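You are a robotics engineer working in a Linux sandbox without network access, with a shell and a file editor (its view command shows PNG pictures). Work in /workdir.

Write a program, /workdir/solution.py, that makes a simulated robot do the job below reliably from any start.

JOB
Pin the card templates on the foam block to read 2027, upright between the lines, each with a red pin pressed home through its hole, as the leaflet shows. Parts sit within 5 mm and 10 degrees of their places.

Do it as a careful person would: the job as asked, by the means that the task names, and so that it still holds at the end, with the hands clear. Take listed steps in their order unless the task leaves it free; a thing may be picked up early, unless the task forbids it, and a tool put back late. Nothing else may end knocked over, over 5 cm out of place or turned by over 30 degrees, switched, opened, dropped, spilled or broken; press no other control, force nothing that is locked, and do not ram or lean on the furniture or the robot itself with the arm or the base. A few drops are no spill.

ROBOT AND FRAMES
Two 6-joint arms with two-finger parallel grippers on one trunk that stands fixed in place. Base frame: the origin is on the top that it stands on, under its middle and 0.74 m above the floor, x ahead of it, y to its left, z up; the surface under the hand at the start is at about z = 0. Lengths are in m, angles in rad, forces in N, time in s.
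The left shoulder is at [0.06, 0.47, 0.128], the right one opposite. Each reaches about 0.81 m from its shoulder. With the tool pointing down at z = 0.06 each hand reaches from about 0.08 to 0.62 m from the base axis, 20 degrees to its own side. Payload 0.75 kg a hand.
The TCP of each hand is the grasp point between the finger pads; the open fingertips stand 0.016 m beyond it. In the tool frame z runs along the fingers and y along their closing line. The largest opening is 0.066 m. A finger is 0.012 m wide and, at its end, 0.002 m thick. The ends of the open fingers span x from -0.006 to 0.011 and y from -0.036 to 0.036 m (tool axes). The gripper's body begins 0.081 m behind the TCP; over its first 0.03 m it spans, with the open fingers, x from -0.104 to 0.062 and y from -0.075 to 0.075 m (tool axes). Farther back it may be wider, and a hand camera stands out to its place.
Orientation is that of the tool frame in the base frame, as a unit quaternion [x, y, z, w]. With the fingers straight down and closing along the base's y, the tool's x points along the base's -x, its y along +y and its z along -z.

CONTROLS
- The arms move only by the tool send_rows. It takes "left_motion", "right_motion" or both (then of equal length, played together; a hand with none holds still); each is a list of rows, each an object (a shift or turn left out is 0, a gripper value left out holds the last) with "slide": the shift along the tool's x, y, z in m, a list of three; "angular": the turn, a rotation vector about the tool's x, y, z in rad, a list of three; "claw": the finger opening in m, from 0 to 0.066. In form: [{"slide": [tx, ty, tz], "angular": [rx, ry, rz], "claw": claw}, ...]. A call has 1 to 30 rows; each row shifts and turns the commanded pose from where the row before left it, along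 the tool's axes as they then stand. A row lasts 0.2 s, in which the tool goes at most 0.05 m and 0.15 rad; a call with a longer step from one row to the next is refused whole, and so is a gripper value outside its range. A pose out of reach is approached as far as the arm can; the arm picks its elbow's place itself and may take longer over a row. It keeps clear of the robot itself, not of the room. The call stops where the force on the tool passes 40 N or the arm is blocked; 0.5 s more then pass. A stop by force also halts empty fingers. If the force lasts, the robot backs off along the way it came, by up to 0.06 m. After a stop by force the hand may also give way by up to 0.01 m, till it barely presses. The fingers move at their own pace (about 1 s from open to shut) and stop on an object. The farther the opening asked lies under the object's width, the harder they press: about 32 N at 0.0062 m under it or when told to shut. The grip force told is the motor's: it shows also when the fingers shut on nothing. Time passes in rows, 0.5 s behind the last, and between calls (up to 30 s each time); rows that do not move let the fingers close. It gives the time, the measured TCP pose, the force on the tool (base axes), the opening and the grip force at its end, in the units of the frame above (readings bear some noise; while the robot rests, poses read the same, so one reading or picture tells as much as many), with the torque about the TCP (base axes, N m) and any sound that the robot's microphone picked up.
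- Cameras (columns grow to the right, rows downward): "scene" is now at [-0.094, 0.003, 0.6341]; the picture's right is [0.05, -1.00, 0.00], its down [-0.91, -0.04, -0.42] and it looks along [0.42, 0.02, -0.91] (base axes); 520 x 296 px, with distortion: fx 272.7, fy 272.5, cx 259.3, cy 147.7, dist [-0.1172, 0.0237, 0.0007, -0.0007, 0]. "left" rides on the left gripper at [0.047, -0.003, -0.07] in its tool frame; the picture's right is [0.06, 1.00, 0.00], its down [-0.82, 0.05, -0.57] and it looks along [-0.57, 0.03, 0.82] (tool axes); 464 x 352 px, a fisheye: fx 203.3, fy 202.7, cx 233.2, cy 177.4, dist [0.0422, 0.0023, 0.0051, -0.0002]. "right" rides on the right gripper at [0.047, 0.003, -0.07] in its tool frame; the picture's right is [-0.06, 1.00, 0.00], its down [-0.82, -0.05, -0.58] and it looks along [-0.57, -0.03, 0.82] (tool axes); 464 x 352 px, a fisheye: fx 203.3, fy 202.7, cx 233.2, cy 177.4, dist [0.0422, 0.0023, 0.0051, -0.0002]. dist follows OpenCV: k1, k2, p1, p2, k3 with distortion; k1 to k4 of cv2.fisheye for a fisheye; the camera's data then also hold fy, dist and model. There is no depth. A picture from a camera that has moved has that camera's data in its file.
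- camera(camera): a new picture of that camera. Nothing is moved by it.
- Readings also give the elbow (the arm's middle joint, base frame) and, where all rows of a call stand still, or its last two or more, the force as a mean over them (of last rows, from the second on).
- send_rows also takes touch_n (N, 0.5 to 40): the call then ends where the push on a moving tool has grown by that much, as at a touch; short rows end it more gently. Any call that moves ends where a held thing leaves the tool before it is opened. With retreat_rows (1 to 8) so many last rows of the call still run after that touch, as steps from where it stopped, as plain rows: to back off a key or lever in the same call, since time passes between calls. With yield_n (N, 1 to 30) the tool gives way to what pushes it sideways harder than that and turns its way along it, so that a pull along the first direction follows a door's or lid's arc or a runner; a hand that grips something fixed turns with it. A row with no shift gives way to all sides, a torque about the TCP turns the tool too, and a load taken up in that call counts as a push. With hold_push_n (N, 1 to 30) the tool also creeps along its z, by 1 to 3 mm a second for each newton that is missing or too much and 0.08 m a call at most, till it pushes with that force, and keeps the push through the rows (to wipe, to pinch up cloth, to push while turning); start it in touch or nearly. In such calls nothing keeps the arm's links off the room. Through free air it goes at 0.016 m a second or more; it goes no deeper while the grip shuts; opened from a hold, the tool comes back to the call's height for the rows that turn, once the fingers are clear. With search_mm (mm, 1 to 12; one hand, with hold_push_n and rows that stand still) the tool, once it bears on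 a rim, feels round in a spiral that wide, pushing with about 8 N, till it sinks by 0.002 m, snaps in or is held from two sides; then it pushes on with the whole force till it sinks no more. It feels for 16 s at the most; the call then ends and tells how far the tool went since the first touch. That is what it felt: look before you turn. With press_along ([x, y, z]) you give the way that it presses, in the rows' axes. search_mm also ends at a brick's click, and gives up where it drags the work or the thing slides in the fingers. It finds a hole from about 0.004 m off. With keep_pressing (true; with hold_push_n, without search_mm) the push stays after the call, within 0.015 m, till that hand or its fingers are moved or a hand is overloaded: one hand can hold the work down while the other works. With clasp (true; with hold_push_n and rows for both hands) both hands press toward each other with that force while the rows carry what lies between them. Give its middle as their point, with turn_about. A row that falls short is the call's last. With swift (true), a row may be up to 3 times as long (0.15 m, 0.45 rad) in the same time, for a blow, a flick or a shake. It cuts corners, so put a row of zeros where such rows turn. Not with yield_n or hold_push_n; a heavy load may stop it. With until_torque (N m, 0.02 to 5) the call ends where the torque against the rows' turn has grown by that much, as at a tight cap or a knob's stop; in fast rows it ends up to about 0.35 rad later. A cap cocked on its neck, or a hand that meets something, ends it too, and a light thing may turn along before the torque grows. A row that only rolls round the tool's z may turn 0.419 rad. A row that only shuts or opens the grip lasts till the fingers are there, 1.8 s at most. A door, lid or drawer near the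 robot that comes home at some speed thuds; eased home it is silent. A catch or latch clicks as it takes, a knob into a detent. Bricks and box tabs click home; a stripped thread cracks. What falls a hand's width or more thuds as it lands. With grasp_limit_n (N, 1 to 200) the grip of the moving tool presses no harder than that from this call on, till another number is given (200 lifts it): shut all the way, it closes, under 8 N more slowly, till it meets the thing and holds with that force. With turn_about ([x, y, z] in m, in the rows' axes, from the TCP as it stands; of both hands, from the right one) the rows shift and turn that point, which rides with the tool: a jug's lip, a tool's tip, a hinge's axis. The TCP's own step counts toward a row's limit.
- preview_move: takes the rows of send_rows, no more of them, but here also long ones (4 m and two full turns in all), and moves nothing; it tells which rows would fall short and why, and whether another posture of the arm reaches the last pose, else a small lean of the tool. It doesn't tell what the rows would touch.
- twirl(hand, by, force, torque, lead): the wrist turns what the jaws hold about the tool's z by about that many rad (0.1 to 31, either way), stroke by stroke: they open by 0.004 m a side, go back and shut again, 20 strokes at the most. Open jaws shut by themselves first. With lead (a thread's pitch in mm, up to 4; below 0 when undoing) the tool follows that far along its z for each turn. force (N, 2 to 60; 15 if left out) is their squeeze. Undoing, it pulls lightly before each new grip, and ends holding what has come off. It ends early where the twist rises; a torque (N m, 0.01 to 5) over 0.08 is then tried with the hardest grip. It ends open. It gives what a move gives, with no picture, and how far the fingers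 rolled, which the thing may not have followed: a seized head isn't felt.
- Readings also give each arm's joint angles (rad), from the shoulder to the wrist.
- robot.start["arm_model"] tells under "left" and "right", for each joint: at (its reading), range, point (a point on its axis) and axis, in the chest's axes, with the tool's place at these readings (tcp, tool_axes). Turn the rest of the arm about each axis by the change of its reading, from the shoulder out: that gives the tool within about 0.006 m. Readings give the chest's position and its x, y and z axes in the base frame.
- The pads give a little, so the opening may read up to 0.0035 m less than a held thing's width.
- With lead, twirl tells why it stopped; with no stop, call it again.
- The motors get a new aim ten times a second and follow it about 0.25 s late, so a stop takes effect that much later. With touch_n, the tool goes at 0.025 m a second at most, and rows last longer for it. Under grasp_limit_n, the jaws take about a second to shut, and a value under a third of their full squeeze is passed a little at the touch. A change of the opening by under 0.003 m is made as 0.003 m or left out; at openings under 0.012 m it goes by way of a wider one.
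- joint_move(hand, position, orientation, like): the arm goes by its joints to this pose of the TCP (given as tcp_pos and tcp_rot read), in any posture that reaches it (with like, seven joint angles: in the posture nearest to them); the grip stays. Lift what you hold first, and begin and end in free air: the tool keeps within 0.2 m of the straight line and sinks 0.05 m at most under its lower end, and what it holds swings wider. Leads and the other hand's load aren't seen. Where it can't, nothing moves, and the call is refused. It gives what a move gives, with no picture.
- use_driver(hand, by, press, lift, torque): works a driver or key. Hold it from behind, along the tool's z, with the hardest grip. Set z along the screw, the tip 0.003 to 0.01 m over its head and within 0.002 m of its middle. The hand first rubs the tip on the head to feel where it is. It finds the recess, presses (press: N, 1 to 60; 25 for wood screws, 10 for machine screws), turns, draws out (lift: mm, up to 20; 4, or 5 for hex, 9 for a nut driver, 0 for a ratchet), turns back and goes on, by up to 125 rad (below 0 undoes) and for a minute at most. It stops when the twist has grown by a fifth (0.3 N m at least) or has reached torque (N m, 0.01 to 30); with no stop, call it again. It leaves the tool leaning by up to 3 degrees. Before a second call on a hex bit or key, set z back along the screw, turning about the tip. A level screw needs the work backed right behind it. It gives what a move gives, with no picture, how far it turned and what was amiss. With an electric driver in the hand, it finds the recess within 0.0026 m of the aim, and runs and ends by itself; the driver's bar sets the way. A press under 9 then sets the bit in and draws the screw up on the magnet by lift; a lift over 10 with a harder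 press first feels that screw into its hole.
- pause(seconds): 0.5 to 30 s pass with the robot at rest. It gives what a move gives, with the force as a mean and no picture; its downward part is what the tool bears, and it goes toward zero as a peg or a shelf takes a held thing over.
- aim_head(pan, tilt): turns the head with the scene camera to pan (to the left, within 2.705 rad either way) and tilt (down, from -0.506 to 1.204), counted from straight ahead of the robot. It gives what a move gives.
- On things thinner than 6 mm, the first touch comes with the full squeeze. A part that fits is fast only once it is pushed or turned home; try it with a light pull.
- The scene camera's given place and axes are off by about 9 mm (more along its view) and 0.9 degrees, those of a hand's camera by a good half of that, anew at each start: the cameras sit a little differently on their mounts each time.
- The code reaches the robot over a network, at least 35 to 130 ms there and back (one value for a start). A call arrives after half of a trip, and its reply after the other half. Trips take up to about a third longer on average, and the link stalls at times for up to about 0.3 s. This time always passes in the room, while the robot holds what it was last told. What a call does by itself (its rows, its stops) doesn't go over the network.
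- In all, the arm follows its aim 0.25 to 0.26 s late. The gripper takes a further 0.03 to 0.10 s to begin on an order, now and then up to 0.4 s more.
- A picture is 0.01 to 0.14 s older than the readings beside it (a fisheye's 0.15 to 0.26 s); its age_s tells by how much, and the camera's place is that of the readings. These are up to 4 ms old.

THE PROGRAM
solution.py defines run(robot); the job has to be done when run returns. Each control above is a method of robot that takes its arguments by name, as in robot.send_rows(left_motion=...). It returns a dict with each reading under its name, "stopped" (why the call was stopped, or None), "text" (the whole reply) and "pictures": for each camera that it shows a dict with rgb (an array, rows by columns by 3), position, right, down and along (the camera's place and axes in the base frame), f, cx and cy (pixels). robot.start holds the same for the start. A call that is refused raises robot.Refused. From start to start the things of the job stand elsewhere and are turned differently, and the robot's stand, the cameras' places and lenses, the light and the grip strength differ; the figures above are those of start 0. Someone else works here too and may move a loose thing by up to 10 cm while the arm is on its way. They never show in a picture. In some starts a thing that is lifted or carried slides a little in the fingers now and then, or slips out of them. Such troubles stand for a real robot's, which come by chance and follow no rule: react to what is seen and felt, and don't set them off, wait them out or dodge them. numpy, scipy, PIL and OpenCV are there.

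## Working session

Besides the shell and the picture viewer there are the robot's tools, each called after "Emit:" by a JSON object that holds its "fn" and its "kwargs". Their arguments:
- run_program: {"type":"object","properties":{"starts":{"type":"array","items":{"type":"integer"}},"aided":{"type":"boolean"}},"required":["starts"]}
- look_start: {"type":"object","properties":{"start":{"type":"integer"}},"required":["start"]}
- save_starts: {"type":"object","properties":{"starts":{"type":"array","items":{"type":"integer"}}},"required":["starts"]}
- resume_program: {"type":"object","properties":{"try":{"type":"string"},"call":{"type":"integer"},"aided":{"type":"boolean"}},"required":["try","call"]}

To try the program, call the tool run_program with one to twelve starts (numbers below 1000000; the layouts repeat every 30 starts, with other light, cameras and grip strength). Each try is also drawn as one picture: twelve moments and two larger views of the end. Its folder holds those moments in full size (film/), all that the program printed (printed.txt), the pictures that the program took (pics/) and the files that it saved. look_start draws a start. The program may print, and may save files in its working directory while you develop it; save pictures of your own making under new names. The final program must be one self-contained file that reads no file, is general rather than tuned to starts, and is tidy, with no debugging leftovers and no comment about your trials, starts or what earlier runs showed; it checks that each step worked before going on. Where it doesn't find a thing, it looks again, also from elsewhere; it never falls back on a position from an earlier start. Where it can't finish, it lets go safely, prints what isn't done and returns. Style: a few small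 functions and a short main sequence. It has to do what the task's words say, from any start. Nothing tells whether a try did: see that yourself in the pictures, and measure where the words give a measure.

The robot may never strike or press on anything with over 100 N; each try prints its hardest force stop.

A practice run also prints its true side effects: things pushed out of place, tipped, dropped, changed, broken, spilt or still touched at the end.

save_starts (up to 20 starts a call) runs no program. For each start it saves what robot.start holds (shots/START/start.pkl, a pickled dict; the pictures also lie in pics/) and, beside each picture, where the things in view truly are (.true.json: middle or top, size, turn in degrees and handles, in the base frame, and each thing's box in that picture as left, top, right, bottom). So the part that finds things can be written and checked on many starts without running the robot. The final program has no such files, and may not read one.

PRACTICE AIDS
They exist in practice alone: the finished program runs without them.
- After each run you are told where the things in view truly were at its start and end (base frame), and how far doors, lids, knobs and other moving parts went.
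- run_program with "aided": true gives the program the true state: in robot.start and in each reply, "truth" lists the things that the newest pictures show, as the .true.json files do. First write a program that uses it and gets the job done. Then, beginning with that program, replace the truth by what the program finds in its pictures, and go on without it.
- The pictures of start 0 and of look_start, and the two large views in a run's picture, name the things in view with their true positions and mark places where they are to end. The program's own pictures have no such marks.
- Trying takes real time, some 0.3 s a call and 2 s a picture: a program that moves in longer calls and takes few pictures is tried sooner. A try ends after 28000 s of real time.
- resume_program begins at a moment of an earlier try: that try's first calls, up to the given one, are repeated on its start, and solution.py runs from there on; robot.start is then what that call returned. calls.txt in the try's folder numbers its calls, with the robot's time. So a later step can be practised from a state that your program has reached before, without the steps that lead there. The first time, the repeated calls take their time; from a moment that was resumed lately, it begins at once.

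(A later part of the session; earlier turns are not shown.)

```bash
cd /workdir && for f in src/p7* src/p8*; do echo "#### $f"; cat $f; done
```

```text
#### src/p7_cards.py


# ---------------------------------------------------------------- handling

def pick(bench, arm, shape, pose, grip, width):
    """Close in on a thing square to its face, measuring it anew on the way, and grip it."""
    tilt, up = tilt_of(pose) / DEG, pose[:3, 2]
    doubt = spread(0.01 + 0.3 * tilt, 2 + 0.1 * tilt, 2 + 0.1 * tilt, 0.7 + 0.2 * tilt)
    bench.misses.append(pose @ grip)
    bench.send_in(arm, pose @ grip, opening_for(width))
    for height in (45, 22):
        arm.move(shifted(pose @ grip, arm.slope(up) * height))
        pose = arm.look().expect(shape, pose, doubt, COARSE, shifts((8, 8), 8))
    for heights in ((12, 5), (0,)):
        arm.descend(FINGERTIP, tip_of(pose @ grip), heights, up)
        pose = arm.look().expect(shape, pose, doubt, least=0.4)
    for _ in range(3):
        lack = (tip_of(arm.pose) - tip_of(pose @ grip)) @ up
        if min(lack, bench.leeway(arm.pose, arm.opening)) > 1 and arm.read("ft_force") @ up < 8:
            arm.slide(-lack * arm.slope(up), 3, still=1)
    arm.grip(shape, pose, width)


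def opening_for(width):
    return min(width + 11, 66)


def grips_on(bench, shape, pose):
    """The grips on a lying thing, (tool pose, width), first those with room for the fingers below its edge.

    Without that room only the fingers' very tips get beside a card, and they hold just a single stroke.
    """
    grips = []
    for flip, leans, (point, heading, width) in product((0, 180), shape.LEANS, shape.grips):
        for lean in leans:
            grip = yawed((*point, shape.GRIP_HEIGHT), (heading + flip) * DEG) @ tool_at((2, 0, 0), 0, lean)
            lack = np.ceil(max(-bench.leeway(pose @ grip, width, opening_for(width)), 0))
            slant = max(np.pi - tilt_of(pose @ grip), 40 * DEG)
            if width < 20 or not lack:
                grips.append((lack, slant, grip, width))
    return [grip[2:] for grip in sorted(grips, key=lambda grip: grip[:2])]


def carrying_ways(bench, shape, pose, goals):
    """The ways to bring a lying thing to one of the goals; last come those by a grip that has just failed."""
    ways = [(arm, [pose @ grip], opening_for(width), grip, width)
            for arm, (grip, width) in product(bench.free_arms(pose[:3, 3]), grips_on(bench, shape, pose))]
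    ways = [(arm, [goal @ grip], opening, grip, width, goal, bench.missed(tool))
            for goal, (arm, (tool,), opening, grip, width) in product(goals, bench.suited(ways))]
    return sorted(ways, key=lambda way: way[-1])


def take(bench, shape, pose, goals):
    """Grip a lying thing in a way that also suits one of the goals; return the arm and that goal."""
    arm, _, _, grip, width, goal, _ = bench.choose(carrying_ways(bench, shape, pose, goals), f"the {shape.name}")
    pick(bench, arm, shape, pose, grip, width)
    return arm, goal


def lift(bench, shape, pose, goals):
    arm, goal = take(bench, shape, pose, goals)
    arm.slide(UP * (20 + 50 * np.sin(tilt_of(pose))), 5)
    measure_load(arm, arm.look())
    bench.misses = []
    return arm, goal


def measure_load(arm, view):
    """Learn how the thing now sits in the fingers."""
    arm.check_grip()
    pose = view.expect(arm.load, arm.pose @ arm.held, spread(2.5, 2.5, 2, 1), COARSE[1:], shifts((5, 5), 5), held=True)
    arm.held = inverse(arm.pose) @ pose


# ---------------------------------------------------------------- the cards

YAWS = np.arange(-180, 180, 12) * DEG
TILTS = np.pad(lattice((25, 25), (25, 25)) * DEG, ((0, 0), (0, 4)))
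FLANKS = [(yawed(0, yaw * DEG) @ frame((depth + 9, 0, -17), (0, 62 * DEG, 0)), (16, length))
          for yaw, depth, length in ((0, 42, 132), (90, 132, 42), (180, 42, 132), (-90, 132, 42))]


def is_loose_card(bench, view, face, pose):
    """Whether a fitted outline is filled with a card's colour, and not just with that of the pinned digits."""
    body = placed(pose, face.body + UP * face.TOP)
    colours, under = sample(view.image(face), view.pixels(body)), view.behind(body, FOAM_Z + face.TOP)
    gaps = np.mean(colours < 0.55 * np.percentile(np.nan_to_num(colours), 80))
    pinned = sum(np.mean(card.beyond(placed(inverse(slot), under)[:, :2]) < 1) for card, slot in bench.pinned_cards)
    return (gaps < 0.05 or view.match > 0.85) and pinned < 0.8 and tilt_of(pose) < 80 * DEG


def examine_card(bench, plane):
    """The face that the next digit's card shows on a plane and its pose, or None if a close look finds none."""
    place, fits = plane[:3, 3], []
    view = bench.look_at(place + 30 * plane[:3, 2] * [1, 1, 0])
    for face in FACES[bench.card] if view else []:
        for _, guess in likely_poses(view, face, plane, (25, 25), YAWS, 0.35)[:2]:
            pose = view.fit(face, guess, spread(15, 10, 10, 10), COARSE, TILTS, least=0.7, held=True)
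            if pose is not None and is_loose_card(bench, view, face, pose):
                fits.append((view.match, face, pose))
    if not fits:
        return None
    _, face, pose = max(fits, key=lambda fit: fit[0])
    if max(tilt_of(pose), tilt_of(plane)) < 5 * DEG:
        start = np.r_[0, 0, 0, view.behind(pose[:3, 3], place[2]) - place]
        flat = view.fit(face, yawed(place, yaw_of(pose)), spread(0.01, 3, 4, 0.5), COARSE, [start])
        pose = pose if flat is None else flat
    return face, hole_end_first(view, pose) if face is NOUGHT else pose


def hole_end_first(view, pose):
    """The nought's outline fits either way round; its hole tells which is right."""
    def card_colour(pose):
        points = NOUGHT.hole + UP * NOUGHT.TOP + lattice((1, 1, 0), (1, 1, 1))
        return sample(NOUGHT.colour(view.rgb), view.pixels(placed(pose, points))).mean()
    return min(pose, pose @ yawed(0, np.pi), key=card_colour)


def propped_planes(bench, view):
    """Where a card of the next digit may have slid off the block and lean on its side."""
    flanks = [(bench.foam @ flank, half) for flank, half in FLANKS]
    return [guess for (flank, half), face in product(flanks, FACES[bench.card])
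            if placed(inverse(flank), view.camera[:3, 3])[2] > 30
            for _, guess in likely_poses(view, face, flank, half, YAWS)]


def likely_planes(bench, view):
    """Where a card of the next digit may be: lying clearly, nearest to its slot first, then propped, then faintly."""
    ranked = []
    for face in FACES[bench.card]:
        for likeness, guess in likely_poses(view, face, bench.foam @ frame((40, 0, -25)), (165, 370), YAWS, 0.45):
            place = bench.resting(view, guess[:3, 3], 0)
            free = all(distance(place, slot[:3, 3]) > 20 for _, slot in bench.pinned_cards)
            clear = free and likeness > (0.6 if place[2] > RAIL_Z + 1 else 0.77)
            ranked.append((distance(place, bench.slot[:3, 3]) if clear else 2000 - likeness, frame(place)))
    ranked += [(1000, plane) for plane in propped_planes(bench, view)]
    return [plane for _, plane in sorted(ranked, key=lambda item: item[0])]


def find_card(bench):
    """The face and pose of a loose card of the next digit."""
    ruled_out = []
    for view in bench.views():
        planes = (plane for plane in likely_planes(bench, view)
                  if all(distance(plane[:3, 3], other[:3, 3]) > 20 or plane[:3, 2] @ other[:3, 2] < 0.9
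                         for other in ruled_out))
        for plane in islice(planes, 5):
            found = examine_card(bench, plane)
            if found:
                return found
            ruled_out.append(plane)
    raise Trouble(f"no loose {bench.card.name} is in sight")


def turn_over(bench, back, pose):
    """Bring a face-down card past the upright, and draw the hand from under it so that it tips onto the board."""
    def post(lean, aside, height):
        return bench.foam @ tool_at((130, aside * arm.sign, height), -90 * arm.sign, lean)
    arm, _ = lift(bench, back, pose, [pose])
    way_in = [post(-35, 20, 100), post(-58, 0, 110), post(-82, 0, 110)]
    arm.travel(way_in[0])
    try:
        for tool in *way_in[1:], post(-82, -40, 68):
            arm.move(tool, 20)
        arm.load = None
        arm.move(post(-82, 60, 85), 45, claw=40)
    finally:
        for tool in way_in[::-1]:
            arm.move(tool, 30)


def find_card_face_up(bench):
    for _ in range(4):
        face, pose = find_card(bench)
        if face is bench.card:
            return pose
        turn_over(bench, face, pose)
    raise Trouble(f"the {bench.card.name} stays face down")


def lies_well(bench, pose, tolerance):
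    """Whether the card lies upright in its slot, with its hole over the block's."""
    turn = np.linalg.norm(twist_between(bench.slot, pose)[:3])
    return distance(placed(pose, bench.card.hole), bench.hole) < tolerance and turn < 5.5 * DEG


def reaches_slot(bench, pose):
    return any(bench.suited(carrying_ways(bench, bench.card, pose, [bench.slot])))


def place_card(bench, arm):
    """Lower the card with its hole over the block's, and let it go; one that is nearly there stays low."""
    goal = bench.slot
    if distance(placed(arm.pose, arm.held[:3, 3]), goal[:3, 3]) > 10:
        arm.travel(shifted(goal @ inverse(arm.held), arm.slope() * 30))
    measure_load(arm, bench.sight(arm))
    if arm.room(goal @ inverse(arm.held)) < 3:
        raise Trouble(f"the slot is beyond the {arm.side} hand's reach")
    arm.move(shifted(goal @ inverse(arm.held), arm.slope() * 18), 8)
    for heights in ((9, 5), (2.5, 0.3)):
        measure_load(arm, bench.sight(arm))
        hole = placed(arm.held, bench.card.hole)
        target = bench.hole + UP * (placed(arm.pose, hole)[2] - arm.lowest())
        arm.descend(hole, target, heights)
    for _ in range(3):
        if distance(placed(arm.pose, hole), target) > 1.3:
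            arm.descend(hole, target, (0.3,))
    arm.release()


def lay_card(bench):
    """Bring the next digit's card into its slot, and return its pose there.

    A hand that does not reach the slot leaves the card for the other: on a rest, failing that on the board.
    """
    card, pose = bench.card, find_card_face_up(bench)
    for tries_left in range(4, -1, -1):
        if bench.pierced or lies_well(bench, pose, 1.9 if tries_left > 1 else 2.5):
            return pose
        if not tries_left:
            raise Trouble(f"the {card.name} does not come to lie over its hole")
        if bench.right.load and not reaches_slot(bench, pose):
            bench.set_down(bench.right, bench.spare_places)
        relays = [place for place in bench.rest_places if reaches_slot(bench, place)] + bench.spare_places
        arm, goal = lift(bench, card, pose, [bench.slot, *relays])
        bench.emptied.append(pose[:3, 3])
        if goal[2, 3] < RAIL_Z:
            bench.set_down(arm, [goal, *relays])
            pose = find_card_face_up(bench)
        else:
            place_card(bench, arm)
            pose = bench.sight(arm).expect(card, bench.slot, spread(0.01, 5, 4, 0.1), COARSE, shifts((6, 6), 6))


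def straighten(bench, card, slot):
    """See that a pinned card is still upright; if not, turn it back about its pin."""
    pin = placed(slot, card.hole)
    turns = [twist_between(slot, yawed(pin, yaw * DEG) @ frame(-pin) @ slot) for yaw in range(-20, 21, 5)]
    for tries_left in range(3, -1, -1):
        view = bench.look_at(slot[:3, 3])
        pose = view and view.fit(card, slot, spread(0.01, 10, 5, 0.1), COARSE[1:], turns)
        if pose is None:
            raise Trouble(f"the pinned {card.name} is not seen")
        askew = yaw_of(inverse(slot) @ pose)
        if abs(askew) < 6.5 * DEG:
            return
        if not tries_left:
            raise Trouble(f"the pinned {card.name} stays askew")
        arm, _ = take(bench, card, pose, [slot])
        try:
            arm.move(yawed(pin, -askew) @ frame(-pin) @ arm.pose, 2)
        finally:
            arm.release()
#### src/p8_pins.py


# ---------------------------------------------------------------- the pins

HEADINGS = (-35, -20, -50, -65, -78, -5)
STANDING_GRIPS = [tool_at((1, 0, 15.3), 0, lean) for lean in (30, 35, 40)]
LYING_GRIPS = [tool_at((0, 0, 16), 0, lean) for lean in (55, 60, 65)]
PIN_WIDTH, STANDING_DEPTH, HOME_DEPTH = 11.5, 14.5, 13.0


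def point_first(view, pose):
    """A lying pin's head looks much the same either way round; the needle tells which is right."""
    def streak(pose):
        image = view.rgb.mean(2)
        points = lattice((4, 0, 0), (1, 1, 1)) + (16, 0, LYING_PIN.AXIS[2, 3])
        cut = np.array([sample(image, view.pixels(placed(pose, points + (0, y, 0)))).mean()
                        for y in np.arange(-4, 4.1, 0.5)])
        left, middle, right = cut[:-8], cut[4:-4], cut[8:]
        return np.nan_to_num(np.abs(2 * middle - left - right) - np.abs(left - right)).max()
    return max(pose, pose @ yawed(0, np.pi), key=streak)


def examine_pin(bench, place):
    """The shape and pose of a pin from a close look at a place, or None if there is none."""
    view = bench.look_at(place + UP * 8)
    spots = red_spots(view, place + UP * 8, (35, 35)) if view else []
    if not spots:
        return None
    place = min(spots, key=lambda spot: distance(spot, place)) - UP * 8
    in_holder = abs(place[2] - RAIL_Z) < 1
    if in_holder or distance(place, bench.hole) < 12:
        doubt = spread(0.01, 0.01, 4, 0.5 if in_holder else 6)
        pose = view.fit(PIN, frame(place - UP * STANDING_DEPTH), doubt, COARSE, shifts((4, 4), 4), least=0.6)
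        if pose is not None:
            return PIN, pose
    turns = np.outer(np.arange(-90, 90, 15) * DEG, [0, 0, 1, 0, 0, 0])
    pose = view.fit(LYING_PIN, frame(place), spread(0.01, 90, 4, 1), COARSE[1:], turns, least=0.55)
    return None if pose is None else (LYING_PIN, point_first(view, pose))


def find_pin(bench):
    """The shape and pose of a loose pin: one on the block first, then those in the holder."""
    taken = placed(bench.foam, HOLES[:bench.pinned])
    for view in bench.views():
        spots = red_spots(view, placed(bench.foam, (30, 0, -16)), (170, 400))
        places = [bench.resting(view, spot, 8) for spot in spots]
        places = [place for place in places if all(distance(place, other) > 10 for other in taken)]
        for place in sorted(places, key=lambda place: (-place[2], place[1]))[:5]:
            found = examine_pin(bench, place)
            if found:
                return found
    raise Trouble("no loose pin is in sight")


def pin_ways(bench, poses, grips):
    """The ways for the right hand to take a pin at one of these poses and press it home."""
    return [(bench.right, [pose @ grip, yawed(bench.hole - UP * HOME_DEPTH, heading * DEG) @ grip],
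             opening_for(PIN_WIDTH), pose, grip) for grip, heading, pose in product(grips, HEADINGS, poses)]


def take_standing_pin(bench, pose):
    poses = [yawed(pose[:3, 3], heading * DEG) for heading in rotated((-25, -50, 0, -75), len(bench.misses))]
    arm, *_, pose, grip = bench.choose(pin_ways(bench, poses, STANDING_GRIPS), "the pin")
    pick(bench, arm, PIN, pose, grip, PIN_WIDTH)


def take_lying_pin(bench, pose):
    """Grip a lying pin from behind; if it lies badly for that, only lay it down better.

    On the white block its needle does not show, so from there it always goes to the board first.
    """
    axis, direct = LYING_PIN.AXIS, pose[2, 3] < FOAM_Z - 5 and not bench.misses
    for arm, *_, grip in bench.suited(pin_ways(bench, [pose @ axis], LYING_GRIPS) if direct else []):
        pick(bench, arm, LYING_PIN, pose, axis @ grip, PIN_WIDTH)
        arm.load, arm.held = PIN, arm.held @ axis
        return
    ways = pin_ways(bench, [place @ axis for place in bench.spare_places], LYING_GRIPS)
    goals = [way[3] @ inverse(axis) for way in islice(bench.suited(ways), 8)] + bench.spare_places
    arm, goal = lift(bench, LYING_PIN, pose, goals)
    bench.set_down(arm, [goal, *goals])


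def take_pin(bench):
    """See to it that the right hand holds a pin."""
    for _ in range(4):
        if bench.right.load is None:
            shape, pose = find_pin(bench)
            (take_standing_pin if shape is PIN else take_lying_pin)(bench, pose)
    if bench.right.load is None:
        raise Trouble("no pin lies so that it can be pressed in")
    bench.misses = []


def side_view(bench, laid):
    """A picture by the left hand; along the block, the card tells its place better than the block does."""
    view = bench.sight(bench.left)
    bench.left.cov[6:8, 6:8] += 16 * np.eye(2)
    view.fit(bench.card, laid, KNOWN, COARSE[1:], shifts((6, 6), 6))
    return view


def measure_pin(arm, own, side):
    """Learn from two pictures how the pin sits in the fingers; tell whether its needle shows."""
    arm.check_grip()
    pose, doubt, shows = arm.pose @ arm.held, spread(1.5, 0.01, 1.5, 1.5), False
    for view, shape, reaches, widen in ((own, PIN, COARSE[1:], 5), (own, NEEDLE, FINE[1:], 1),
                                        (side, FLANGE, FINE[1:], 1), (side, NEEDLE, (2, 1.5, 1.5), 1)):
        seen = view.fit(shape, pose, doubt, reaches, least=0.5 if shape is NEEDLE else 0.35, held=True)
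        shows |= shape is NEEDLE and view.match > 0.3
        if seen is not None:
            pose, doubt = seen, widen * view.doubt + spread(0.1, 0.01, 0.1, 0.1)
    arm.held = inverse(arm.pose) @ pose
    return shows


def steer_pin(bench, laid):
    """Bring the needle's point into the card's hole while the left hand watches from the side."""
    arm, hole = bench.right, bench.hole
    bench.sight(arm)
    pin = arm.pose @ arm.held
    upright = frame(hole + arm.slope() * 22, np.cross(pin[:3, 2], UP)) @ frame(-pin[:3, 3])
    arm.move(upright @ arm.pose, 8)
    bench.sight(arm)
    needle_shows = False
    for heights in ((13, 8), (4,), (1.5,)):
        mouth = (hole + placed(laid, bench.card.hole)) / 2 + UP * Card.TOP
        arm.descend(arm.held[:3, 3], mouth, heights)
        view = bench.sight(arm)
        laid = view.expect(bench.card, laid, spread(0.01, 1, 1, 0.01), FINE)
        if not lies_well(bench, laid, 3):
            raise Trouble(f"the {bench.card.name} has left its place")
        needle_shows |= measure_pin(arm, view, side_view(bench, laid))
    if not needle_shows:
        arm.load, arm.held = LYING_PIN, arm.held @ inverse(LYING_PIN.AXIS)
        raise Trouble("the needle does not point at the hole")
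    arm.descend(arm.held[:3, 3], (hole + placed(laid, bench.card.hole)) / 2, (-0.5,))


def press_pin(bench):
    """Press the pin in, step by step harder; tell whether its needle has entered."""
    arm = bench.right
    miss = bench.hole - placed(arm.pose, arm.held[:3, 3])
    line, sag = shifted(arm.forward(arm.joints)[0], miss), arm.aim - arm.joints
    for force in (3, 6, 8, 10, 11, 12, 13, 14, 15, 16, 18):
        arm.press(force, line, sag)
        depth = (bench.hole - placed(arm.pose, arm.held[:3, 3]))[2]
        stuck = depth < 2 and (force > 11 or force > 7 and arm.read("ft_force")[2] > 9)
        if stuck or depth > HOME_DEPTH + 1:
            break
    arm.press(0, line, sag)
    return not stuck


def watch(bench):
    """Post the left hand where it sees the hole from the side of the right hand."""
    side = yaw_of(bench.right.pose @ bench.right.held) / DEG + 105
    bench.left.travel(tool_at(placed(yawed(bench.hole, side * DEG), (150, 0, 45)), side, 30), 66)
    bench.sight(bench.left)


def insert_pin(bench, laid):
    """Carry the pin to the hole and press it in, aiming anew if it stands on the rim."""
    arm, bench.pierced = bench.right, False
    arm.slide(UP * 25, 3)
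    homes = [yawed(bench.hole - UP * HOME_DEPTH, heading * DEG) for heading in HEADINGS]
    _, (tool,), _ = bench.choose([(arm, [home @ inverse(arm.held)], 22) for home in homes], "the hole")
    bench.send_in(arm, shifted(tool, arm.slope() * 43))
    watch(bench)
    for _ in range(3):
        steer_pin(bench, laid)
        bench.pierced = press_pin(bench)
        if bench.pierced:
            return
        arm.slide(UP * 12, 3)
    raise Trouble("the needle does not find the hole")


def pin_card(bench, laid):
    """Press a pin home through the card, and see that it is home."""
    take_pin(bench)
    arm, again = bench.right, bench.needle_is_in(bench.right)
    if again:
        watch(bench)
        press_pin(bench)
    else:
        insert_pin(bench, laid)
    arm.release()
    guess = frame(placed(laid, bench.card.hole) - UP * 12)
    pin = side_view(bench, laid).expect(PIN, guess, spread(1, 0.01, 1, 3), COARSE[1:])
    if FOAM_Z - pin[2, 3] < HOME_DEPTH - 1.2 or not (arm.snapped or again):
        raise Trouble("the pin is not home yet")
    bench.pinned, bench.pierced, bench.setbacks = bench.pinned + 1, False, 0


# ---------------------------------------------------------------- the job

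PATIENCE = 15


def clear_away(bench):
    """Put down whatever is still held, and take both hands aside."""
    for arm, _ in product(bench.arms, range(3)):
        try:
            if arm.load:
                bench.set_down(arm, bench.spare_places)
            bench.park(arm)
        except (Trouble, bench.robot.Refused) as trouble:
            print(f"Trouble in taking the {arm.side} hand aside: {trouble}.")


def work(bench):
    """Do the job, or what is left of it."""
    bench.orient()
    while bench.pinned < len(DIGITS):
        pin_card(bench, lay_card(bench))
    for card, slot in bench.pinned_cards:
        straighten(bench, card, slot)


def run(robot):
    bench, done = Bench(robot), False
    while not done and bench.setbacks < PATIENCE:
        try:
            work(bench)
            done = True
        except (Trouble, robot.Refused) as trouble:
            print(f"Setback with {bench.pinned} digits pinned: {trouble}.")
            bench.setbacks += 1
    clear_away(bench)
    left = ", ".join(card.name for card in DIGITS[bench.pinned:])
    print("All four digits are pinned upright." if done else
          f"Not done: the digits {left} are not pinned." if left else "Not done: a pinned digit may be askew.")
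```

```bash
cd /workdir && cat dev/ed.py dev/hook.py dev/steep.py dev/d3.sh dev/sum.sh; ls runs | tail -30
```

```text
def sub(path, old, new, count=1):
    path='/workdir/'+path; s=open(path).read(); assert old in s, (path, old); open(path,'w').write(s.replace(old,new,count))


# ---- dev hooks
import re, pickle, time, copy, os, builtins, traceback
np.set_printoptions(precision=1, suppress=True, linewidth=200)
LOG=[]
_F=open('log.txt','w')
def log(*a): builtins.print(*a,file=_F,flush=True)
def print(*a):
    log('!!',*a); builtins.print(*a)
    if 'Setback' in a[0]: log('   at',[f.name+':%d'%f.lineno for f in traceback.extract_tb(__import__('sys').exc_info()[2])][1:])
def show(p):
    if p is None: return 'None'
    e=Rotation.from_matrix(p[:3,:3]).as_euler('xyz',degrees=True)
    return '(%.1f %.1f %.1f | %.1f %.1f %.1f)'%(*p[:3,3],*e)
def sname(s): return s.name if isinstance(s,Card) else type(s).__name__
def overlay(view,shape,pose,col):
    if not hasattr(view,'im'): view.im=cv2.resize(view.lens['rgb'][...,::-1],None,fx=2,fy=2,interpolation=cv2.INTER_CUBIC)
    px=view.trace(shape,pose,view.camera,1.5)[3]
    for u in np.round((px+0.5)*2-0.5).astype(int):
        if 0<=u[0]<view.im.shape[1] and 0<=u[1]<view.im.shape[0]: view.im[u[1],u[0]]=col
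_vinit=View.__init__
def vinit(s,p,o):
    _vinit(s,p,o); s.n=len(LOG); st={k:copy.deepcopy(v) for k,v in o.__dict__.items() if k not in('robot','reply','load')}
    LOG.append(dict(pic=p,state=st,fits=[],truth=TRUTH[0],call=SPY[0].n,foam=BENCH[0].foam,pinned=BENCH[0].pinned,reply={k:v for k,v in getattr(o,'reply',{}).items() if k not in('pictures','truth','arm_model')}))
View.__init__=vinit
_fit=View.fit
def fit(s,shape,guess,doubt,*a,**k):
    s.match=0; before=s.camera; r=_fit(s,shape,guess,doubt,*a,**k)
    LOG[s.n]['fits'].append((sname(shape),guess,doubt,a,k,r,s.match))
    d=twist_between(before,s.camera)
    log('    v%d %s %s m=%.2f %s cam %s %s'%(s.n,getattr(s.owner,'side','h')[0],sname(shape),s.match,show(r) if r is not None else 'NONE '+show(guess),d[:3]/DEG,d[3:]))
    overlay(s,shape,guess if r is None else r,(255,0,255) if r is None else (0,255,0)); cv2.imwrite('v%03d.jpg'%s.n,s.im,[1,88])
    return r
View.fit=fit
TRUTH=[None]; SPY=[None]; BENCH=[None]
class Spy:
    def __init__(s,robot): s.r=robot; s.start=robot.start; s.Refused=robot.Refused; TRUTH[0]=robot.start.get('truth'); s.n=0; s.clock=0
    def __getattr__(s,name):
        def call(**k):
            r=getattr(s.r,name)(**k); s.n+=1; s.clock=r.get('clock',s.clock)
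            if name=='camera': TRUTH[0]=r.get('truth')
            t=' '.join(l for l in r['text'].split('\n') if not re.match(r"(clock|chest|head pan|(left|right)_|(left|right) joints allow)",l)).strip()
            if r.get('stopped') or (t and name=='send_rows' and t!='heard: snap'): log('  #%d'%s.n,t[:200])
            return r
        return call
def truth(*names):
    T=TRUTH[0] or []; b=[t for t in T if 'block' in t['name']]
    L=['%s %s %d %d'%(t['name'].split()[-1],np.round(np.array(t['centre'])*1000).astype(int),t['yaw'],t['tilt']) for t in T if any(n in t['name'] for n in names)]
    if L: log('     true','; '.join(L))
SENDS=[]
_send=Arm.send
def send(s,aims,*a,**k):
    try: return _send(s,aims,*a,**k)
    finally: SENDS.append(dict(side=s.side,n=s.robot.n,aim=aims[-1],joints=s.joints,F=s.read('ft_force'),pose=s.pose,opening=s.opening,load=s.load and s.load.name,text=s.reply['stopped']))
Arm.send=send
_binit=Bench.__init__
def binit(s,r): BENCH[0]=s; _binit(s,r)
Bench.__init__=binit
def wrap(owner,name,before=None,after=None):
    f=owner[name] if isinstance(owner,dict) else getattr(owner,name)
    def g(*a,**k):
        if before: before(*a,**k)
        r=f(*a,**k)
        if after: after(r,*a,**k)
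        return r
    owner.__setitem__(name,g) if isinstance(owner,dict) else setattr(owner,name,g)
G=globals()
def tool_txt(t):
    z=-t[:3,2]; return 'h%d l%d'%(np.arctan2(-t[0,1]*-1,t[1,1]*-1)/DEG,np.arccos(z[2])/DEG)
STATE={}
wrap(G,'lay_card',lambda b: log('SLOT',b.pinned,'call',SPY[0].n,'t %.0f'%SPY[0].clock))
wrap(G,'find_card',after=lambda r,b:(log('  found card',r[0].name,show(inverse(b.foam)@r[1])),truth('card','block') if b.setbacks else 0))
wrap(G,'find_pin',after=lambda r,b:(log('  found',sname(r[0]),show(inverse(b.foam)@r[1])),truth('pin','block') if b.setbacks or r[0] is not PIN else 0))
def _pick(b,arm,shape,pose,grip,width): STATE['grip']=grip; log('  pick',arm.side,sname(shape),'w',width,tool_txt(pose@grip),'call',SPY[0].n)
wrap(G,'pick',_pick)
wrap(Arm,'grip',lambda s,shape,pose,w: log('  miss',tip_of(s.pose)-tip_of(pose@STATE['grip']),'F',s.read('ft_force')),lambda r,s,*a: log('  grip %.1f'%s.opening,s.read('grasp_force')))
def _ml(r,arm,*a):
    d=inverse(STATE['held'])@arm.held
    if np.linalg.norm(d[:3,3])>1.5 or tilt_of(d)>2.5*DEG or abs(yaw_of(d))>2.5*DEG: log('  inhand shift',show(d),'%.1f'%arm.opening)
def _mp(r,arm,*a):
    p=arm.pose@arm.held; log('  two-view',show(inverse(STATE['held'])@arm.held),'tip',p[:3,3]-BENCH[0].hole,'tilt %.1f'%(tilt_of(p)/DEG),[t['tilt'] for t in TRUTH[0] or [] if 'pin' in t['name'] and t['centre'][2]>.066])
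wrap(G,'measure_load',lambda arm,*a: STATE.update(held=arm.held),_ml)
wrap(G,'measure_pin',lambda arm,*a: STATE.update(held=arm.held),_mp)
wrap(G,'place_card',lambda b,arm: log('  place',arm.side,tool_txt(b.slot@inverse(arm.held)),'call',SPY[0].n))
def _lw(r,b,pose,tol):
    d=placed(pose,b.card.hole)-b.hole
    if tol<2.9 and np.linalg.norm(d)<40: log(' RESULT card',b.pinned,d[:2],'yaw %.1f'%(yaw_of(inverse(b.slot)@pose)/DEG),r)
wrap(G,'lies_well',after=_lw)
def _pr(r,s,force,*a):
    at=placed(s.pose,s.held[:3,3])-BENCH[0].hole; STATE['push'].append('%d:%s%.0f%s'%(force,at if force in(3,0) else '%.1f/'%at[2],s.read('ft_force')[2],'*'*('snap' in s.reply['text'])))
wrap(Arm,'press',after=_pr)
wrap(G,'press_pin',lambda b: STATE.update(push=[tool_txt(b.right.pose),str(placed(b.right.pose,b.right.held[:3,3])-b.hole)]),lambda r,b: log('  push',' '.join(STATE['push']),r))
wrap(Bench,'set_down',lambda b,arm,places: log('  set_down',arm.side,arm.load.name,show(inverse(b.foam)@places[0]),'call',SPY[0].n))
wrap(G,'pin_card',after=lambda r,b,laid: log(' RESULT pin',b.pinned-1,LOG[-1]['fits'][-1][5][:3,3]-placed(b.foam,HOLES[b.pinned-1]),'m %.2f'%LOG[-1]['fits'][-1][6]))
wrap(G,'straighten',after=lambda r,b,card,slot: log(' RESULT final',card.name,show(inverse(slot)@LOG[-1]['fits'][-1][5]),'m %.2f'%LOG[-1]['fits'][-1][6],'call',SPY[0].n))
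wrap(G,'turn_over',lambda b,back,pose: log('  TURN OVER'),lambda r,*a: log('  turned, call',SPY[0].n))
_run=run
def run(robot):
    t=time.process_time(); SPY[0]=Spy(robot)
    try: _run(SPY[0])
    finally:
        pickle.dump(LOG,open('log.pkl','wb')); pickle.dump(SENDS,open('sends.pkl','wb')); log('END cpu',round(time.process_time()-t),'views',len(LOG),'t %.0f'%SPY[0].clock)
import sys,types; sys.path.insert(0,'/workdir/dev')
from replay import *
ims=[]
faces={f.name:f for c in FACES for f in FACES[c]}
for st in (1,2,6,8,9,13,21,26):
    L=load(50,st)
    for i,e in enumerate(L):
        for name,guess,doubt,a,k,r,m in e['fits']:
            if r is not None and name in faces and k.get('least')==0.7 and tilt_of(r)>35*DEG:
                v=view(L,i); v.match=m; b=bench_of(L,i); face=faces[name]
                eye=placed(inverse(r),v.camera[:3,3])
                body=placed(r,face.body+UP*2); col=sample(v.image(face),v.pixels(body))
                true=[t for t in e['truth'] if 'card' in t['name'] and np.linalg.norm(np.array(t['centre'])*1000-r[:3,3])<20 and t['tilt']>30]
                ok=is_loose_card(b,v,face,r)
                print(st,i,name,'m %.2f'%m,'tilt %d'%(tilt_of(r)/DEG),'guess %d'%(tilt_of(guess)/DEG),'ang %d'%(np.arccos(unit(eye)[2])/DEG),'d %d'%np.linalg.norm(eye),'col',np.nanpercentile(col,[5,50,80]).round(),'hidden %.2f'%np.isnan(col).mean(),ok,'TRUE' if true else 'false')
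                if ok and not true: ims.append(crop(v,[(face,r)],half=80,s=2))
mont(ims[:8],'/tmp/m.png',4)
#!/bin/bash
for d in "$@"; do echo "== $d"; grep -v "^    v\|^SLOT\|   at \[\|RESULT\|  #\|^END" $d/log.txt | sed -n '/DROP/,$p' | sed -E 's/block \[[^;]*//; s/Setback with . digits pinned: //; s/; the commanded.*//; s/stopped in row//; s/ +/ /g; s/\.[0-9]([ )|])/\1/g' | awk '/ true/{n=split($0,a,";"); s=""; for(i=1;i<=n;i++){ m=split(a[i],w," "); if (a[i]~/\[/ && w[m]>3) s=s a[i]}; if (s!="") printf " {T%s}", s; next} /DROP|found|LAID|GAVE/{printf "\n%s",$0; next} {printf " /%s",$0}'; echo; done
#!/bin/bash
# usage: sum.sh run pattern
for d in /workdir/runs/$1_*; do echo "== $(basename $d)"; grep -E "$2" $d/log.txt | cut -c1-${3:-220}; done
046_start6
047_start10
047_start18
047_start21
047_start22
047_start26
047_start3
047_start7
047_start9
048_start150
048_start151
048_start152
048_start153
048_start154
048_start155
048_start156
048_start157
048_start158
048_start159
048_start160
048_start161
049_start160
050_start1
050_start13
050_start2
050_start21
050_start26
050_start6
050_start8
050_start9
```

```bash
cd /workdir && for d in runs/04[0-9]_* runs/050_*; do s=${d##*start}; [ -f $d/log.txt ] || continue; if grep -q "set_down left" $d/log.txt; then echo "== $d (layout $((s%30)))"; grep -E "set_down|found card|pick right Card|pick right 2|pick right [027]|  miss|  grip|Setback" $d/log.txt | awk '/set_down left/{p=1} p{print} /grip/{if(p&&n++>6){p=0;n=0}}' | head -40; fi; done 2>&1 | cut -c1-150 | head -220
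```

```text
== runs/043_start136 (layout 16)
  set_down left 7 (115.2 185.8 -35.0 | 0.0 0.0 -90.0) call 289
  found card 7 (108.3 185.2 -35.0 | 0.0 0.0 -78.1)
  pick right 7 w 46 h-77 l34 call 307
  miss [ 0.  -0.6 -1.1] F [0.8 4.1 1.9]
!! Setback with 3 digits pinned: the right hand has no proper hold.
  found card 7 (98.8 197.9 -41.8 | -0.0 0.0 1.3)
  miss [-0.5  0.6 -0. ] F [ 0.  -1.3  1.7]
  grip 13.4 7.9
  set_down left 7 (115.2 185.8 -35.0 | 0.0 0.0 -90.0) call 353
  found card 7 (116.8 183.2 -35.1 | 0.0 -0.0 -90.6)
  pick right 7 w 46 h-90 l33 call 369
  miss [ 0.2 -1.4 -0.3] F [0.  3.5 1.1]
  grip 45.2 7.8
  pick right 7 w 14 h-26 l19 call 398
  miss [-0.2  0.2  3.8] F [0.1 2.1 3.1]
  grip 13.4 9.7
  miss [-0.7 -0.1 -0.5] F [1.  0.1 3. ]
  grip 11.0 32.5
== runs/043_start137 (layout 17)
  set_down left 7 (115.2 185.8 -35.0 | 0.0 0.0 -90.0) call 344
  found card 7 (115.9 183.2 -35.0 | 0.0 0.0 -89.7)
  pick right 7 w 46 h-88 l27 call 362
  miss [ 1.  -0.2  0.1] F [0.2 2.8 1.5]
  grip 45.1 8.5
  miss [ 0.2 -0.1  0.5] F [1.4 0.  2.2]
  grip 11.2 29.5
== runs/043_start139 (layout 19)
  set_down left 2 (100.0 0.0 -42.0 | -0.0 0.0 -0.0) call 37
  found card 2 (89.5 14.5 -42.0 | 0.0 0.0 -66.2)
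  miss [ 1.  -0.1  2.1] F [1.7 0.  7.8]
  grip 13.8 8.1
  miss [-0.8  0.7  0. ] F [ 1.7 -1.   2.2]
  grip 11.0 32.8
  found card 0 (9.2 179.7 -35.0 | 0.0 -0.0 0.1)
  miss [0.6 0.  2.2] F [2.5 0.2 8.9]
  grip 13.2 8.6
  miss [-0.4 -0.1  0.6] F [ 0.7 -0.3  2.4]
  grip 11.0 33.7
  found card 2 (11.2 259.0 -35.0 | 0.0 0.0 -0.0)
  miss [-0.4  0.2 -0.4] F [ 0.7 -0.7  3.1]
  grip 43.1 7.8
  miss [-0.4  0.5  0.7] F [ 0.4 -0.2  2.4]
  grip 11.0 33.5
  found card 7 (114.6 258.2 -35.1 | 0.0 -0.0 0.3)
  miss [-0.3 -0.2 -0.3] F [ 0.3 -0.9  1.1]
  grip 45.4 8.4
  set_down left 7 (100.0 -0.0 -42.0 | -0.0 0.0 -0.0) call 323
  found card 7 (98.7 -2.7 -42.0 | 0.0 0.0 7.6)
  pick right 7 w 14 h-18 l20 call 339
  miss [0.  0.3 3.1] F [ 2.2 -0.7  9.5]
  grip 13.4 8.9
== runs/043_start140 (layout 20)
  set_down left 7 (115.2 185.8 -35.0 | 0.0 0.0 -90.0) call 283
  found card 7 (114.7 184.1 -35.0 | 0.0 0.0 -90.1)
  pick right 7 w 46 h-90 l27 call 301
  miss [ 0.6 -0.4 -1.2] F [ 3.3 12.7 -1.7]
  grip 45.1 8.2
  miss [-0.3  0.2  0.7] F [ 0.8 -0.2  2.4]
  grip 11.2 33.2
== runs/044_start1 (layout 1)
  set_down left 7 (115.2 185.8 -35.0 | 0.0 0.0 -90.0) call 487
  found card 7 (115.3 185.6 -35.0 | -0.0 0.0 -90.1)
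  pick right 7 w 46 h-90 l27 call 503
  miss [ 0.4  0.3 -2.5] F [1.5 4.6 1.2]
  grip 48.0 9.2
  miss [ 0.4 -1.1  0.9] F [ 0.8 -0.4  2.7]
  grip 10.9 32.8
== runs/044_start2 (layout 2)
  set_down left 7 (115.2 185.8 -35.0 | 0.0 0.0 -90.0) call 447
!! Setback with 3 digits pinned: test drop.
   at ['work:1382', 'g:1463', 'g:1463', 'lay_card:1142', 'g:1463', 'set_down:879', 'travel:666', 'drive:646', 'send:1520']
  found card 7 (111.2 258.0 -35.0 | 0.0 0.0 -0.1)
  miss [0.5 0.2 0.2] F [ 1.9 -1.3  2.1]
  grip 45.3 8.4
  set_down left 7 (115.2 185.8 -35.0 | 0.0 0.0 -90.0) call 483
  found card 7 (115.5 185.5 -35.0 | -0.0 0.0 -89.2)
  pick right 7 w 46 h-89 l20 call 501
  miss [-0.8 -1.2 -2. ] F [1.  2.3 0.9]
  grip 48.0 10.1
  pick right 7 w 14 h88 l20 call 530
  miss [ 0.2 -0.   3.3] F [-1.3  1.   3.2]
  grip 13.5 8.1
  miss [-0.3 -1.3 -0.8] F [ 0.  -0.1  1. ]
  grip 11.1 32.6
!! Setback with 3 digits pinned: test drop.
!! Setback with 3 digits pinned: the block is not in sight.
!! Setback with 3 digits pinned: the block is not in sight.
!! Setback with 3 digits pinned: the block is not in sight.
!! Setback with 3 digits pinned: the block is not in sight.
!! Setback with 3 digits pinned: the block is not in sight.
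!! Setback with 3 digits pinned: the block is not in sight.
!! Setback with 3 digits pinned: the block is not in sight.
!! Setback with 3 digits pinned: the block is not in sight.
!! Setback with 3 digits pinned: the block is not in sight.
!! Setback with 3 digits pinned: the block is not in sight.
!! Setback with 3 digits pinned: the block is not in sight.
!! Setback with 3 digits pinned: the block is not in sight.
!! Setback with 3 digits pinned: the block is not in sight.
== runs/044_start26 (layout 26)
  set_down left pin (100.0 -60.0 -42.0 | 0.0 0.0 90.0) call 443
  miss [-0.5 -0.3 -0.3] F [0.4 0.7 2.8]
  grip 11.2 32.0
  found card 7 (115.7 255.8 -35.0 | 0.0 0.0 0.2)
  miss [-0.4 -0.6  0.1] F [1.8 0.4 2.5]
  grip 45.1 9.6
!! Setback with 3 digits pinned: test drop.
  found card 7 (124.2 233.1 -40.2 | 11.7 1.6 0.2)
  miss [-0.4 -0.4  1.7] F [ 0.3 -1.6 10.8]
  grip 13.4 8.8
  miss [-0.  -0.9  3.3] F [-0.5 -1.9  2.6]
  grip 13.4 8.4
  miss [-0.1  0.9  0.7] F [-0.7  0.4  1.6]
  grip 11.2 32.1
!! Setback with 3 digits pinned: test drop.
  found card 7 (-0.6 -94.3 -0.8 | 0.0 0.0 0.1)
  miss [ 0.4 -0.1  0.4] F [ 1.4 -2.   2.6]
  grip 10.9 31.9
  set_down left pin (100.0 -60.0 -42.0 | 0.0 0.0 90.0) call 674
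  miss [-0.5  0.8  0.9] F [0.4 1.4 2.1]
  grip 10.9 31.5
== runs/044_start6 (layout 6)
  set_down left 7 (115.2 185.8 -35.0 | 0.0 0.0 -90.0) call 452
  found card 7 (114.4 187.7 -35.0 | -0.0 0.0 -91.1)
  miss [ 0.  -0.2 -0. ] F [ 0.  -1.3  2. ]
  grip 47.9 9.9
  miss [ 0.3 -0.8  2.7] F [-0.8 -0.2  3.6]
  grip 13.3 10.1
  miss [ 0.7 -0.1  0.7] F [0.6 0.6 1.8]
  grip 11.2 24.6
== runs/044_start8 (layout 8)
  set_down left 2 (114.7 177.0 -35.0 | 0.0 0.0 -90.0) call 302
!! Setback with 2 digits pinned: test drop.
   at ['work:1382', 'g:1463', 'g:1463', 'lay_card:1142', 'g:1463', 'set_down:879', 'travel:668', 'drive:646', 'send:1520']
  found card 2 (21.2 244.4 -36.7 | 12.7 -2.6 21.3)
  miss [0.7 0.9 1.1] F [-1.7 -0.1 10.3]
!! Setback with 2 digits pinned: the left hand has no proper hold.
  found card 2 (30.2 250.5 -41.9 | 0.0 0.0 20.8)
  miss [-0.4 -0.7  2.2] F [-2.5  1.1 11.3]
  grip 15.0 9.2
  set_down left 2 (114.7 177.0 -35.0 | 0.0 0.0 -90.0) call 366
  found card 2 (113.6 177.6 -35.1 | 0.0 -0.0 -96.1)
  pick right 2 w 44 h-95 l19 call 382
  miss [ 0.1 -0.9 -1.1] F [2.6 8.8 0.1]
!! Setback with 2 digits pinned: the right hand has no proper hold.
  found card 2 (114.0 184.4 -35.1 | -0.0 -0.0 -118.2)
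  pick right 2 w 44 h-117 l19 call 413
  miss [-0.1 -0.6 -4.4] F [3.2 8.  1.2]
  grip 42.9 7.8
  miss [-0.9 -0.2  0.4] F [ 1.5 -0.1  1.7]
  grip 11.2 31.0
!! Setback with 2 digits pinned: test drop.
  found card 2 (0.1 -30.7 -0.1 | -0.0 0.0 0.6)
  miss [ 0.7 -0.7 -0.4] F [ 3.1 -0.2  2.4]
  grip 11.2 31.2
  found card 7 (112.6 254.6 -35.0 | -0.0 0.0 0.3)
  miss [-1.4  0.3  0.6] F [ 0.2 -1.8  2.2]
  grip 45.4 7.7
  set_down left 7 (115.2 185.8 -35.0 | 0.0 0.0 -90.0) call 552
!! Setback with 3 digits pinned: test drop.
   at ['work:1382', 'g:1463', 'g:1463', 'lay_card:1142', 'g:1463', 'set_down:879', 'travel:668', 'drive:646', 'send:1520']
  found card 7 (118.4 233.3 -40.3 | 11.1 -8.1 42.1)
  miss [-0.7 -0.8  2.1] F [-2.7  0.2 11.5]
  grip 13.4 7.8
  set_down left 7 (115.2 185.8 -35.0 | 0.0 0.0 -90.0) call 586
  found card 7 (118.6 188.5 -35.0 | -0.0 -0.0 -91.0)
  pick right 7 w 46 h-90 l20 call 602
  miss [ 1.2 -0.   1.5] F [-2.5 -6.8  6.3]
  grip 45.4 8.3
  pick right 7 w 14 h-26 l19 call 634
  miss [0.  1.  3.1] F [0.4 0.8 2.6]
== runs/044_start9 (layout 9)
  set_down left pin (100.0 -60.0 -42.0 | 0.0 0.0 90.0) call 608
  miss [-0.   0.7 -1.6] F [ 1.  -3.8  1. ]
  grip 11.1 33.4
  set_down left pin (100.0 -60.0 -42.0 | 0.0 0.0 90.0) call 648
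  miss [-0.4  0.1 -0.6] F [ 0.7 -0.4  2.8]
  grip 11.1 33.3
!! Setback with 3 digits pinned: test drop.
  found card 7 (-0.6 -94.4 -0.6 | 0.0 0.0 1.9)
  miss [-1.1  0.8  0.4] F [0.2 0.3 2.9]
  grip 11.1 33.0
== runs/045_start1 (layout 1)
  set_down left pin (100.0 -60.0 -42.0 | 0.0 0.0 90.0) call 100
  miss [-0.2  0.2 -1.5] F [0.  1.  2.2]
  grip 10.9 33.1
!! Setback with 0 digits pinned: no hand can get to the pin.
!! Setback with 0 digits pinned: no hand can get to the pin.
!! Setback with 0 digits pinned: the right hand fell short of its aim.
== runs/045_start25 (layout 25)
  set_down left pin (100.0 -0.0 -42.0 | -0.0 0.0 0.0) call 115
  miss [-0.1  0.3  0.6] F [ 0.4 -0.1  1.1]
  grip 11.1 30.3
  set_down left pin (100.0 -0.0 -42.0 | -0.0 0.0 0.0) call 145
  miss [-1.   0.6 -1.6] F [ 0.7 -0.8  1.2]
  grip 11.1 30.4
  set_down left pin (100.0 -0.0 -42.0 | -0.0 0.0 0.0) call 175
!! Setback with 0 digits pinned: no pin lies so that it can be pressed in.
  miss [-0.3 -0.3  0. ] F [-0.4 -0.7  1.6]
  grip 11.1 30.7
  set_down left pin (100.0 0.0 -42.0 | -0.0 0.0 0.0) call 213
  miss [ 0.  -0.2 -0.3] F [ 1.4 -0.5  2.1]
  grip 11.1 31.1
  set_down left pin (100.0 0.0 -42.0 | -0.0 0.0 0.0) call 243
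  miss [ 0.2 -0.2  0.4] F [0.7 0.5 2. ]
  grip 11.1 30.9
  set_down left pin (100.0 0.0 -42.0 | -0.0 0.0 0.0) call 273
  miss [ 0.1 -0.3  0.7] F [ 0.8 -0.2  2.4]
  grip 11.1 31.1
  set_down left pin (100.0 0.0 -42.0 | -0.0 0.0 0.0) call 303
!! Setback with 0 digits pinned: no pin lies so that it can be pressed in.
== runs/046_start11 (layout 11)
  set_down left 7 (115.2 185.8 -35.0 | 0.0 0.0 -90.0) call 490
!! Setback with 3 digits pinned: the rows must be a list of 1 to 30 entries.
   at ['work:1385', 'g:1466', 'lay_card:1145', 'g:1466', 'set_down:882', 'travel:671', 'drive:649', 'send:1524', 'call:1443', 'call:67', '_answer:53']
  found card 7 (116.7 255.8 -35.1 | -0.0 0.0 -2.0)
  miss [0.5 0.6 0.3] F [ 0.7 -0.6  2.3]
  grip 45.3 9.0
  set_down left 7 (115.2 185.8 -35.0 | 0.0 0.0 -90.0) call 523
!! Setback with 3 digits pinned: the rows must be a list of 1 to 30 entries.
```

```bash
cd /workdir && for d in runs/0[34][0-9]_* runs/050_*; do s=${d##*start}; [ -f $d/log.txt ] || continue; grep -E "set_down|found card|  pick|  miss|  grip|Setback" $d/log.txt | awk -v d=$d '/found card/{f=$0} /pick right [27] w 4[46] h-(8|9|10|11|7)/{p=$0; getline m; getline g; print d, f, p, m, g}' ; done 2>&1 | sed -E 's/ +/ /g; s/runs\///; s/call [0-9]+//; s/Setback with . digits pinned: //; s/found card//' | cut -c1-200
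```

```text
038_start124  (114.8 186.8 -35.0 | 0.0 0.0 -90.5) pick right 7 w 46 h-90 l27  miss [ 0.6 -1.3 -4.8] F [-1.1 -2.4 -0.5] grip 47.9 9.5
038_start125  (116.1 187.2 -34.9 | -0.0 0.0 -90.5) pick right 7 w 46 h-89 l34  miss [0.6 0.2 0.1] F [0.5 2.1 2.5] grip 45.0 8.8
038_start127  (114.9 188.7 -34.9 | -0.0 0.0 -83.6) pick right 7 w 46 h-84 l34  miss [ 0.9 -0.1 3.6] F [-4.4 -9.6 -0.2] !! the right hand has no proper hold.
038_start128  (115.7 182.1 -35.0 | 0.0 -0.0 -89.5) pick right 2 w 44 h-89 l19  miss [0.8 0.3 2.3] F [1.2 2.3 1.7] grip 41.4 7.9
038_start128  (115.4 183.4 -35.1 | 0.0 -0.0 -91.0) pick right 2 w 44 h-91 l19  miss [-0.5 1.2 2.4] F [0.4 2.9 1.3] !! the right hand has no proper hold.
038_start128  (117.2 183.1 -35.1 | 0.0 -0.0 -94.5) pick right 2 w 44 h-94 l19  miss [-0.4 0.7 0.8] F [-0.7 -1.4 1.7] !! the right hand has no proper hold.
038_start130  (114.0 189.3 -35.0 | -0.0 0.0 -90.2) pick right 7 w 46 h-90 l20  miss [ 0.4 -0.6 -0.9] F [0.7 2.5 1.3] grip 48.0 8.6
038_start131  (112.9 178.5 -35.0 | 0.0 0.0 -89.9) pick right 2 w 44 h-90 l20  miss [ 0.8 -0.5 0. ] F [0.5 2.1 2.8] grip 43.2 8.6
038_start131  (114.8 189.8 -35.0 | -0.0 0.0 -89.7) pick right 7 w 46 h-90 l20  miss [0.8 0.2 0.7] F [0.8 2. 1.2] grip 47.9 8.2
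039_start124  (115.2 185.2 -35.0 | 0.0 0.0 -90.2) pick right 7 w 46 h-90 l27  miss [-0.7 -0.9 -2.9] F [ 3. 10.7 -0.4] grip 47.9 9.1
039_start127  (117.6 185.1 -35.0 | -0.0 0.0 -89.9) pick right 7 w 46 h-90 l27  miss [ 1.7 -0.1 0.3] F [1.2 4.2 1.7] grip 45.4 8.4
039_start128  (115.4 184.9 -35.0 | -0.0 0.0 -89.4) pick right 7 w 46 h-89 l20  miss [ 0.5 -0.4 0.8] F [-0.9 -0.6 1.6] grip 45.3 7.3
039_start132  (115.7 184.2 -35.0 | 0.0 0.0 -89.1) pick right 7 w 46 h-89 l27  miss [ 0.4 0.3 -0.1] F [1.1 4.3 0.9] grip 45.2 8.0
039_start133  (113.5 182.0 -35.0 | 0.0 0.0 -89.9) pick right 7 w 46 h-89 l27  miss [-0.2 -0.8 -3.5] F [ 1.7 4.3 -0.2] grip 48.1 8.3
039_start134  (117.4 186.5 -35.0 | -0.0 0.0 -89.8) pick right 7 w 46 h-90 l34  miss [-0.5 0.2 1.1] F [1. 1. 8.] grip 45.1 9.4
043_start136  7 (108.3 185.2 -35.0 | 0.0 0.0 -78.1) pick right 7 w 46 h-77 l34  miss [ 0. -0.6 -1.1] F [0.8 4.1 1.9] !! the right hand has no proper hold.
043_start136  7 (116.8 183.2 -35.1 | 0.0 -0.0 -90.6) pick right 7 w 46 h-90 l33  miss [ 0.2 -1.4 -0.3] F [0. 3.5 1.1] grip 45.2 7.8
043_start137  7 (115.9 183.2 -35.0 | 0.0 0.0 -89.7) pick right 7 w 46 h-88 l27  miss [ 1. -0.2 0.1] F [0.2 2.8 1.5] grip 45.1 8.5
043_start140  7 (114.7 184.1 -35.0 | 0.0 0.0 -90.1) pick right 7 w 46 h-90 l27  miss [ 0.6 -0.4 -1.2] F [ 3.3 12.7 -1.7] grip 45.1 8.2
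044_start1  7 (115.3 185.6 -35.0 | -0.0 0.0 -90.1) pick right 7 w 46 h-90 l27  miss [ 0.4 0.3 -2.5] F [1.5 4.6 1.2] grip 48.0 9.2
044_start2  7 (115.5 185.5 -35.0 | -0.0 0.0 -89.2) pick right 7 w 46 h-89 l20  miss [-0.8 -1.2 -2. ] F [1. 2.3 0.9] grip 48.0 10.1
044_start8  2 (113.6 177.6 -35.1 | 0.0 -0.0 -96.1) pick right 2 w 44 h-95 l19  miss [ 0.1 -0.9 -1.1] F [2.6 8.8 0.1] !! the right hand has no proper hold.
044_start8  2 (114.0 184.4 -35.1 | -0.0 -0.0 -118.2) pick right 2 w 44 h-117 l19  miss [-0.1 -0.6 -4.4] F [3.2 8. 1.2] grip 42.9 7.8
044_start8  7 (118.6 188.5 -35.0 | -0.0 -0.0 -91.0) pick right 7 w 46 h-90 l20  miss [ 1.2 -0. 1.5] F [-2.5 -6.8 6.3] grip 45.4 8.3
046_start11  7 (116.3 184.5 -35.0 | -0.0 0.0 -90.1) pick right 7 w 46 h-89 l20  miss [-1.2 -0.2 -1. ] F [0.8 4.4 0.6] grip 45.3 8.4
046_start4  7 (115.7 183.7 -35.0 | -0.0 0.0 -90.6) pick right 7 w 46 h-90 l34  miss [ 0.2 -0.3 0.4] F [0.3 2.2 2.4] grip 45.1 8.8
047_start3  7 (115.2 185.5 -35.0 | 0.0 -0.0 -90.5) pick right 7 w 46 h-89 l33  miss [-0.5 -0.5 0.7] F [-1. 1.4 1.9] grip 45.2 8.6
047_start7  7 (117.3 181.7 -35.1 | -0.0 -0.0 -89.5) pick right 7 w 46 h-88 l26  miss [-0.3 1.8 -1.2] F [-2.1 -3.3 0.8] grip 45.1 8.5
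050_start1  7 (116.3 182.2 -35.0 | 0.0 -0.0 -89.3) pick right 7 w 46 h-89 l27  miss [1. 0.5 0.8] F [1. 4.3 1.3] grip 45.4 8.1
050_start13  7 (116.4 185.5 -35.0 | -0.0 0.0 -89.6) pick right 7 w 46 h-89 l27  miss [-0.5 0.5 0.7] F [1.8 5.5 0.8] grip 45.1 8.5
050_start2  7 (114.5 185.1 -35.0 | 0.0 0.0 -89.7) pick right 7 w 46 h-90 l20  miss [ 1.3 -0.7 0.5] F [0.9 1. 1.9] grip 45.2 8.3
050_start8  2 (113.0 177.5 -35.0 | 0.0 0.0 -89.7) pick right 2 w 44 h-89 l20  miss [-0.2 -0.8 -1. ] F [-0.1 1.2 0.6] grip 48.0 9.5
050_start8  2 (113.4 176.2 -35.0 | 0.0 0.0 -89.3) pick right 2 w 44 h-88 l20  miss [ 0.6 -2.2 -4.2] F [ 3.6 8.9 -1.6] grip 48.0 9.7
050_start8  2 (112.3 177.0 -35.0 | 0.0 -0.0 -89.9) pick right 2 w 44 h-89 l20  miss [-0.1 -1.6 -4.1] F [ 2.9 10. 0.5] grip 48.0 9.4
050_start8  2 (114.5 176.5 -35.0 | 0.0 -0.0 -89.2) pick right 2 w 44 h-88 l20  miss [1.2 0.9 0.5] F [0.2 0.9 1.8] grip 42.9 9.7
050_start8  7 (116.5 182.9 -35.0 | -0.0 0.0 -90.2) pick right 7 w 46 h-89 l20  miss [1.3 1.1 0.7] F [0. 1.1 2. ] grip 45.4 8.7
```

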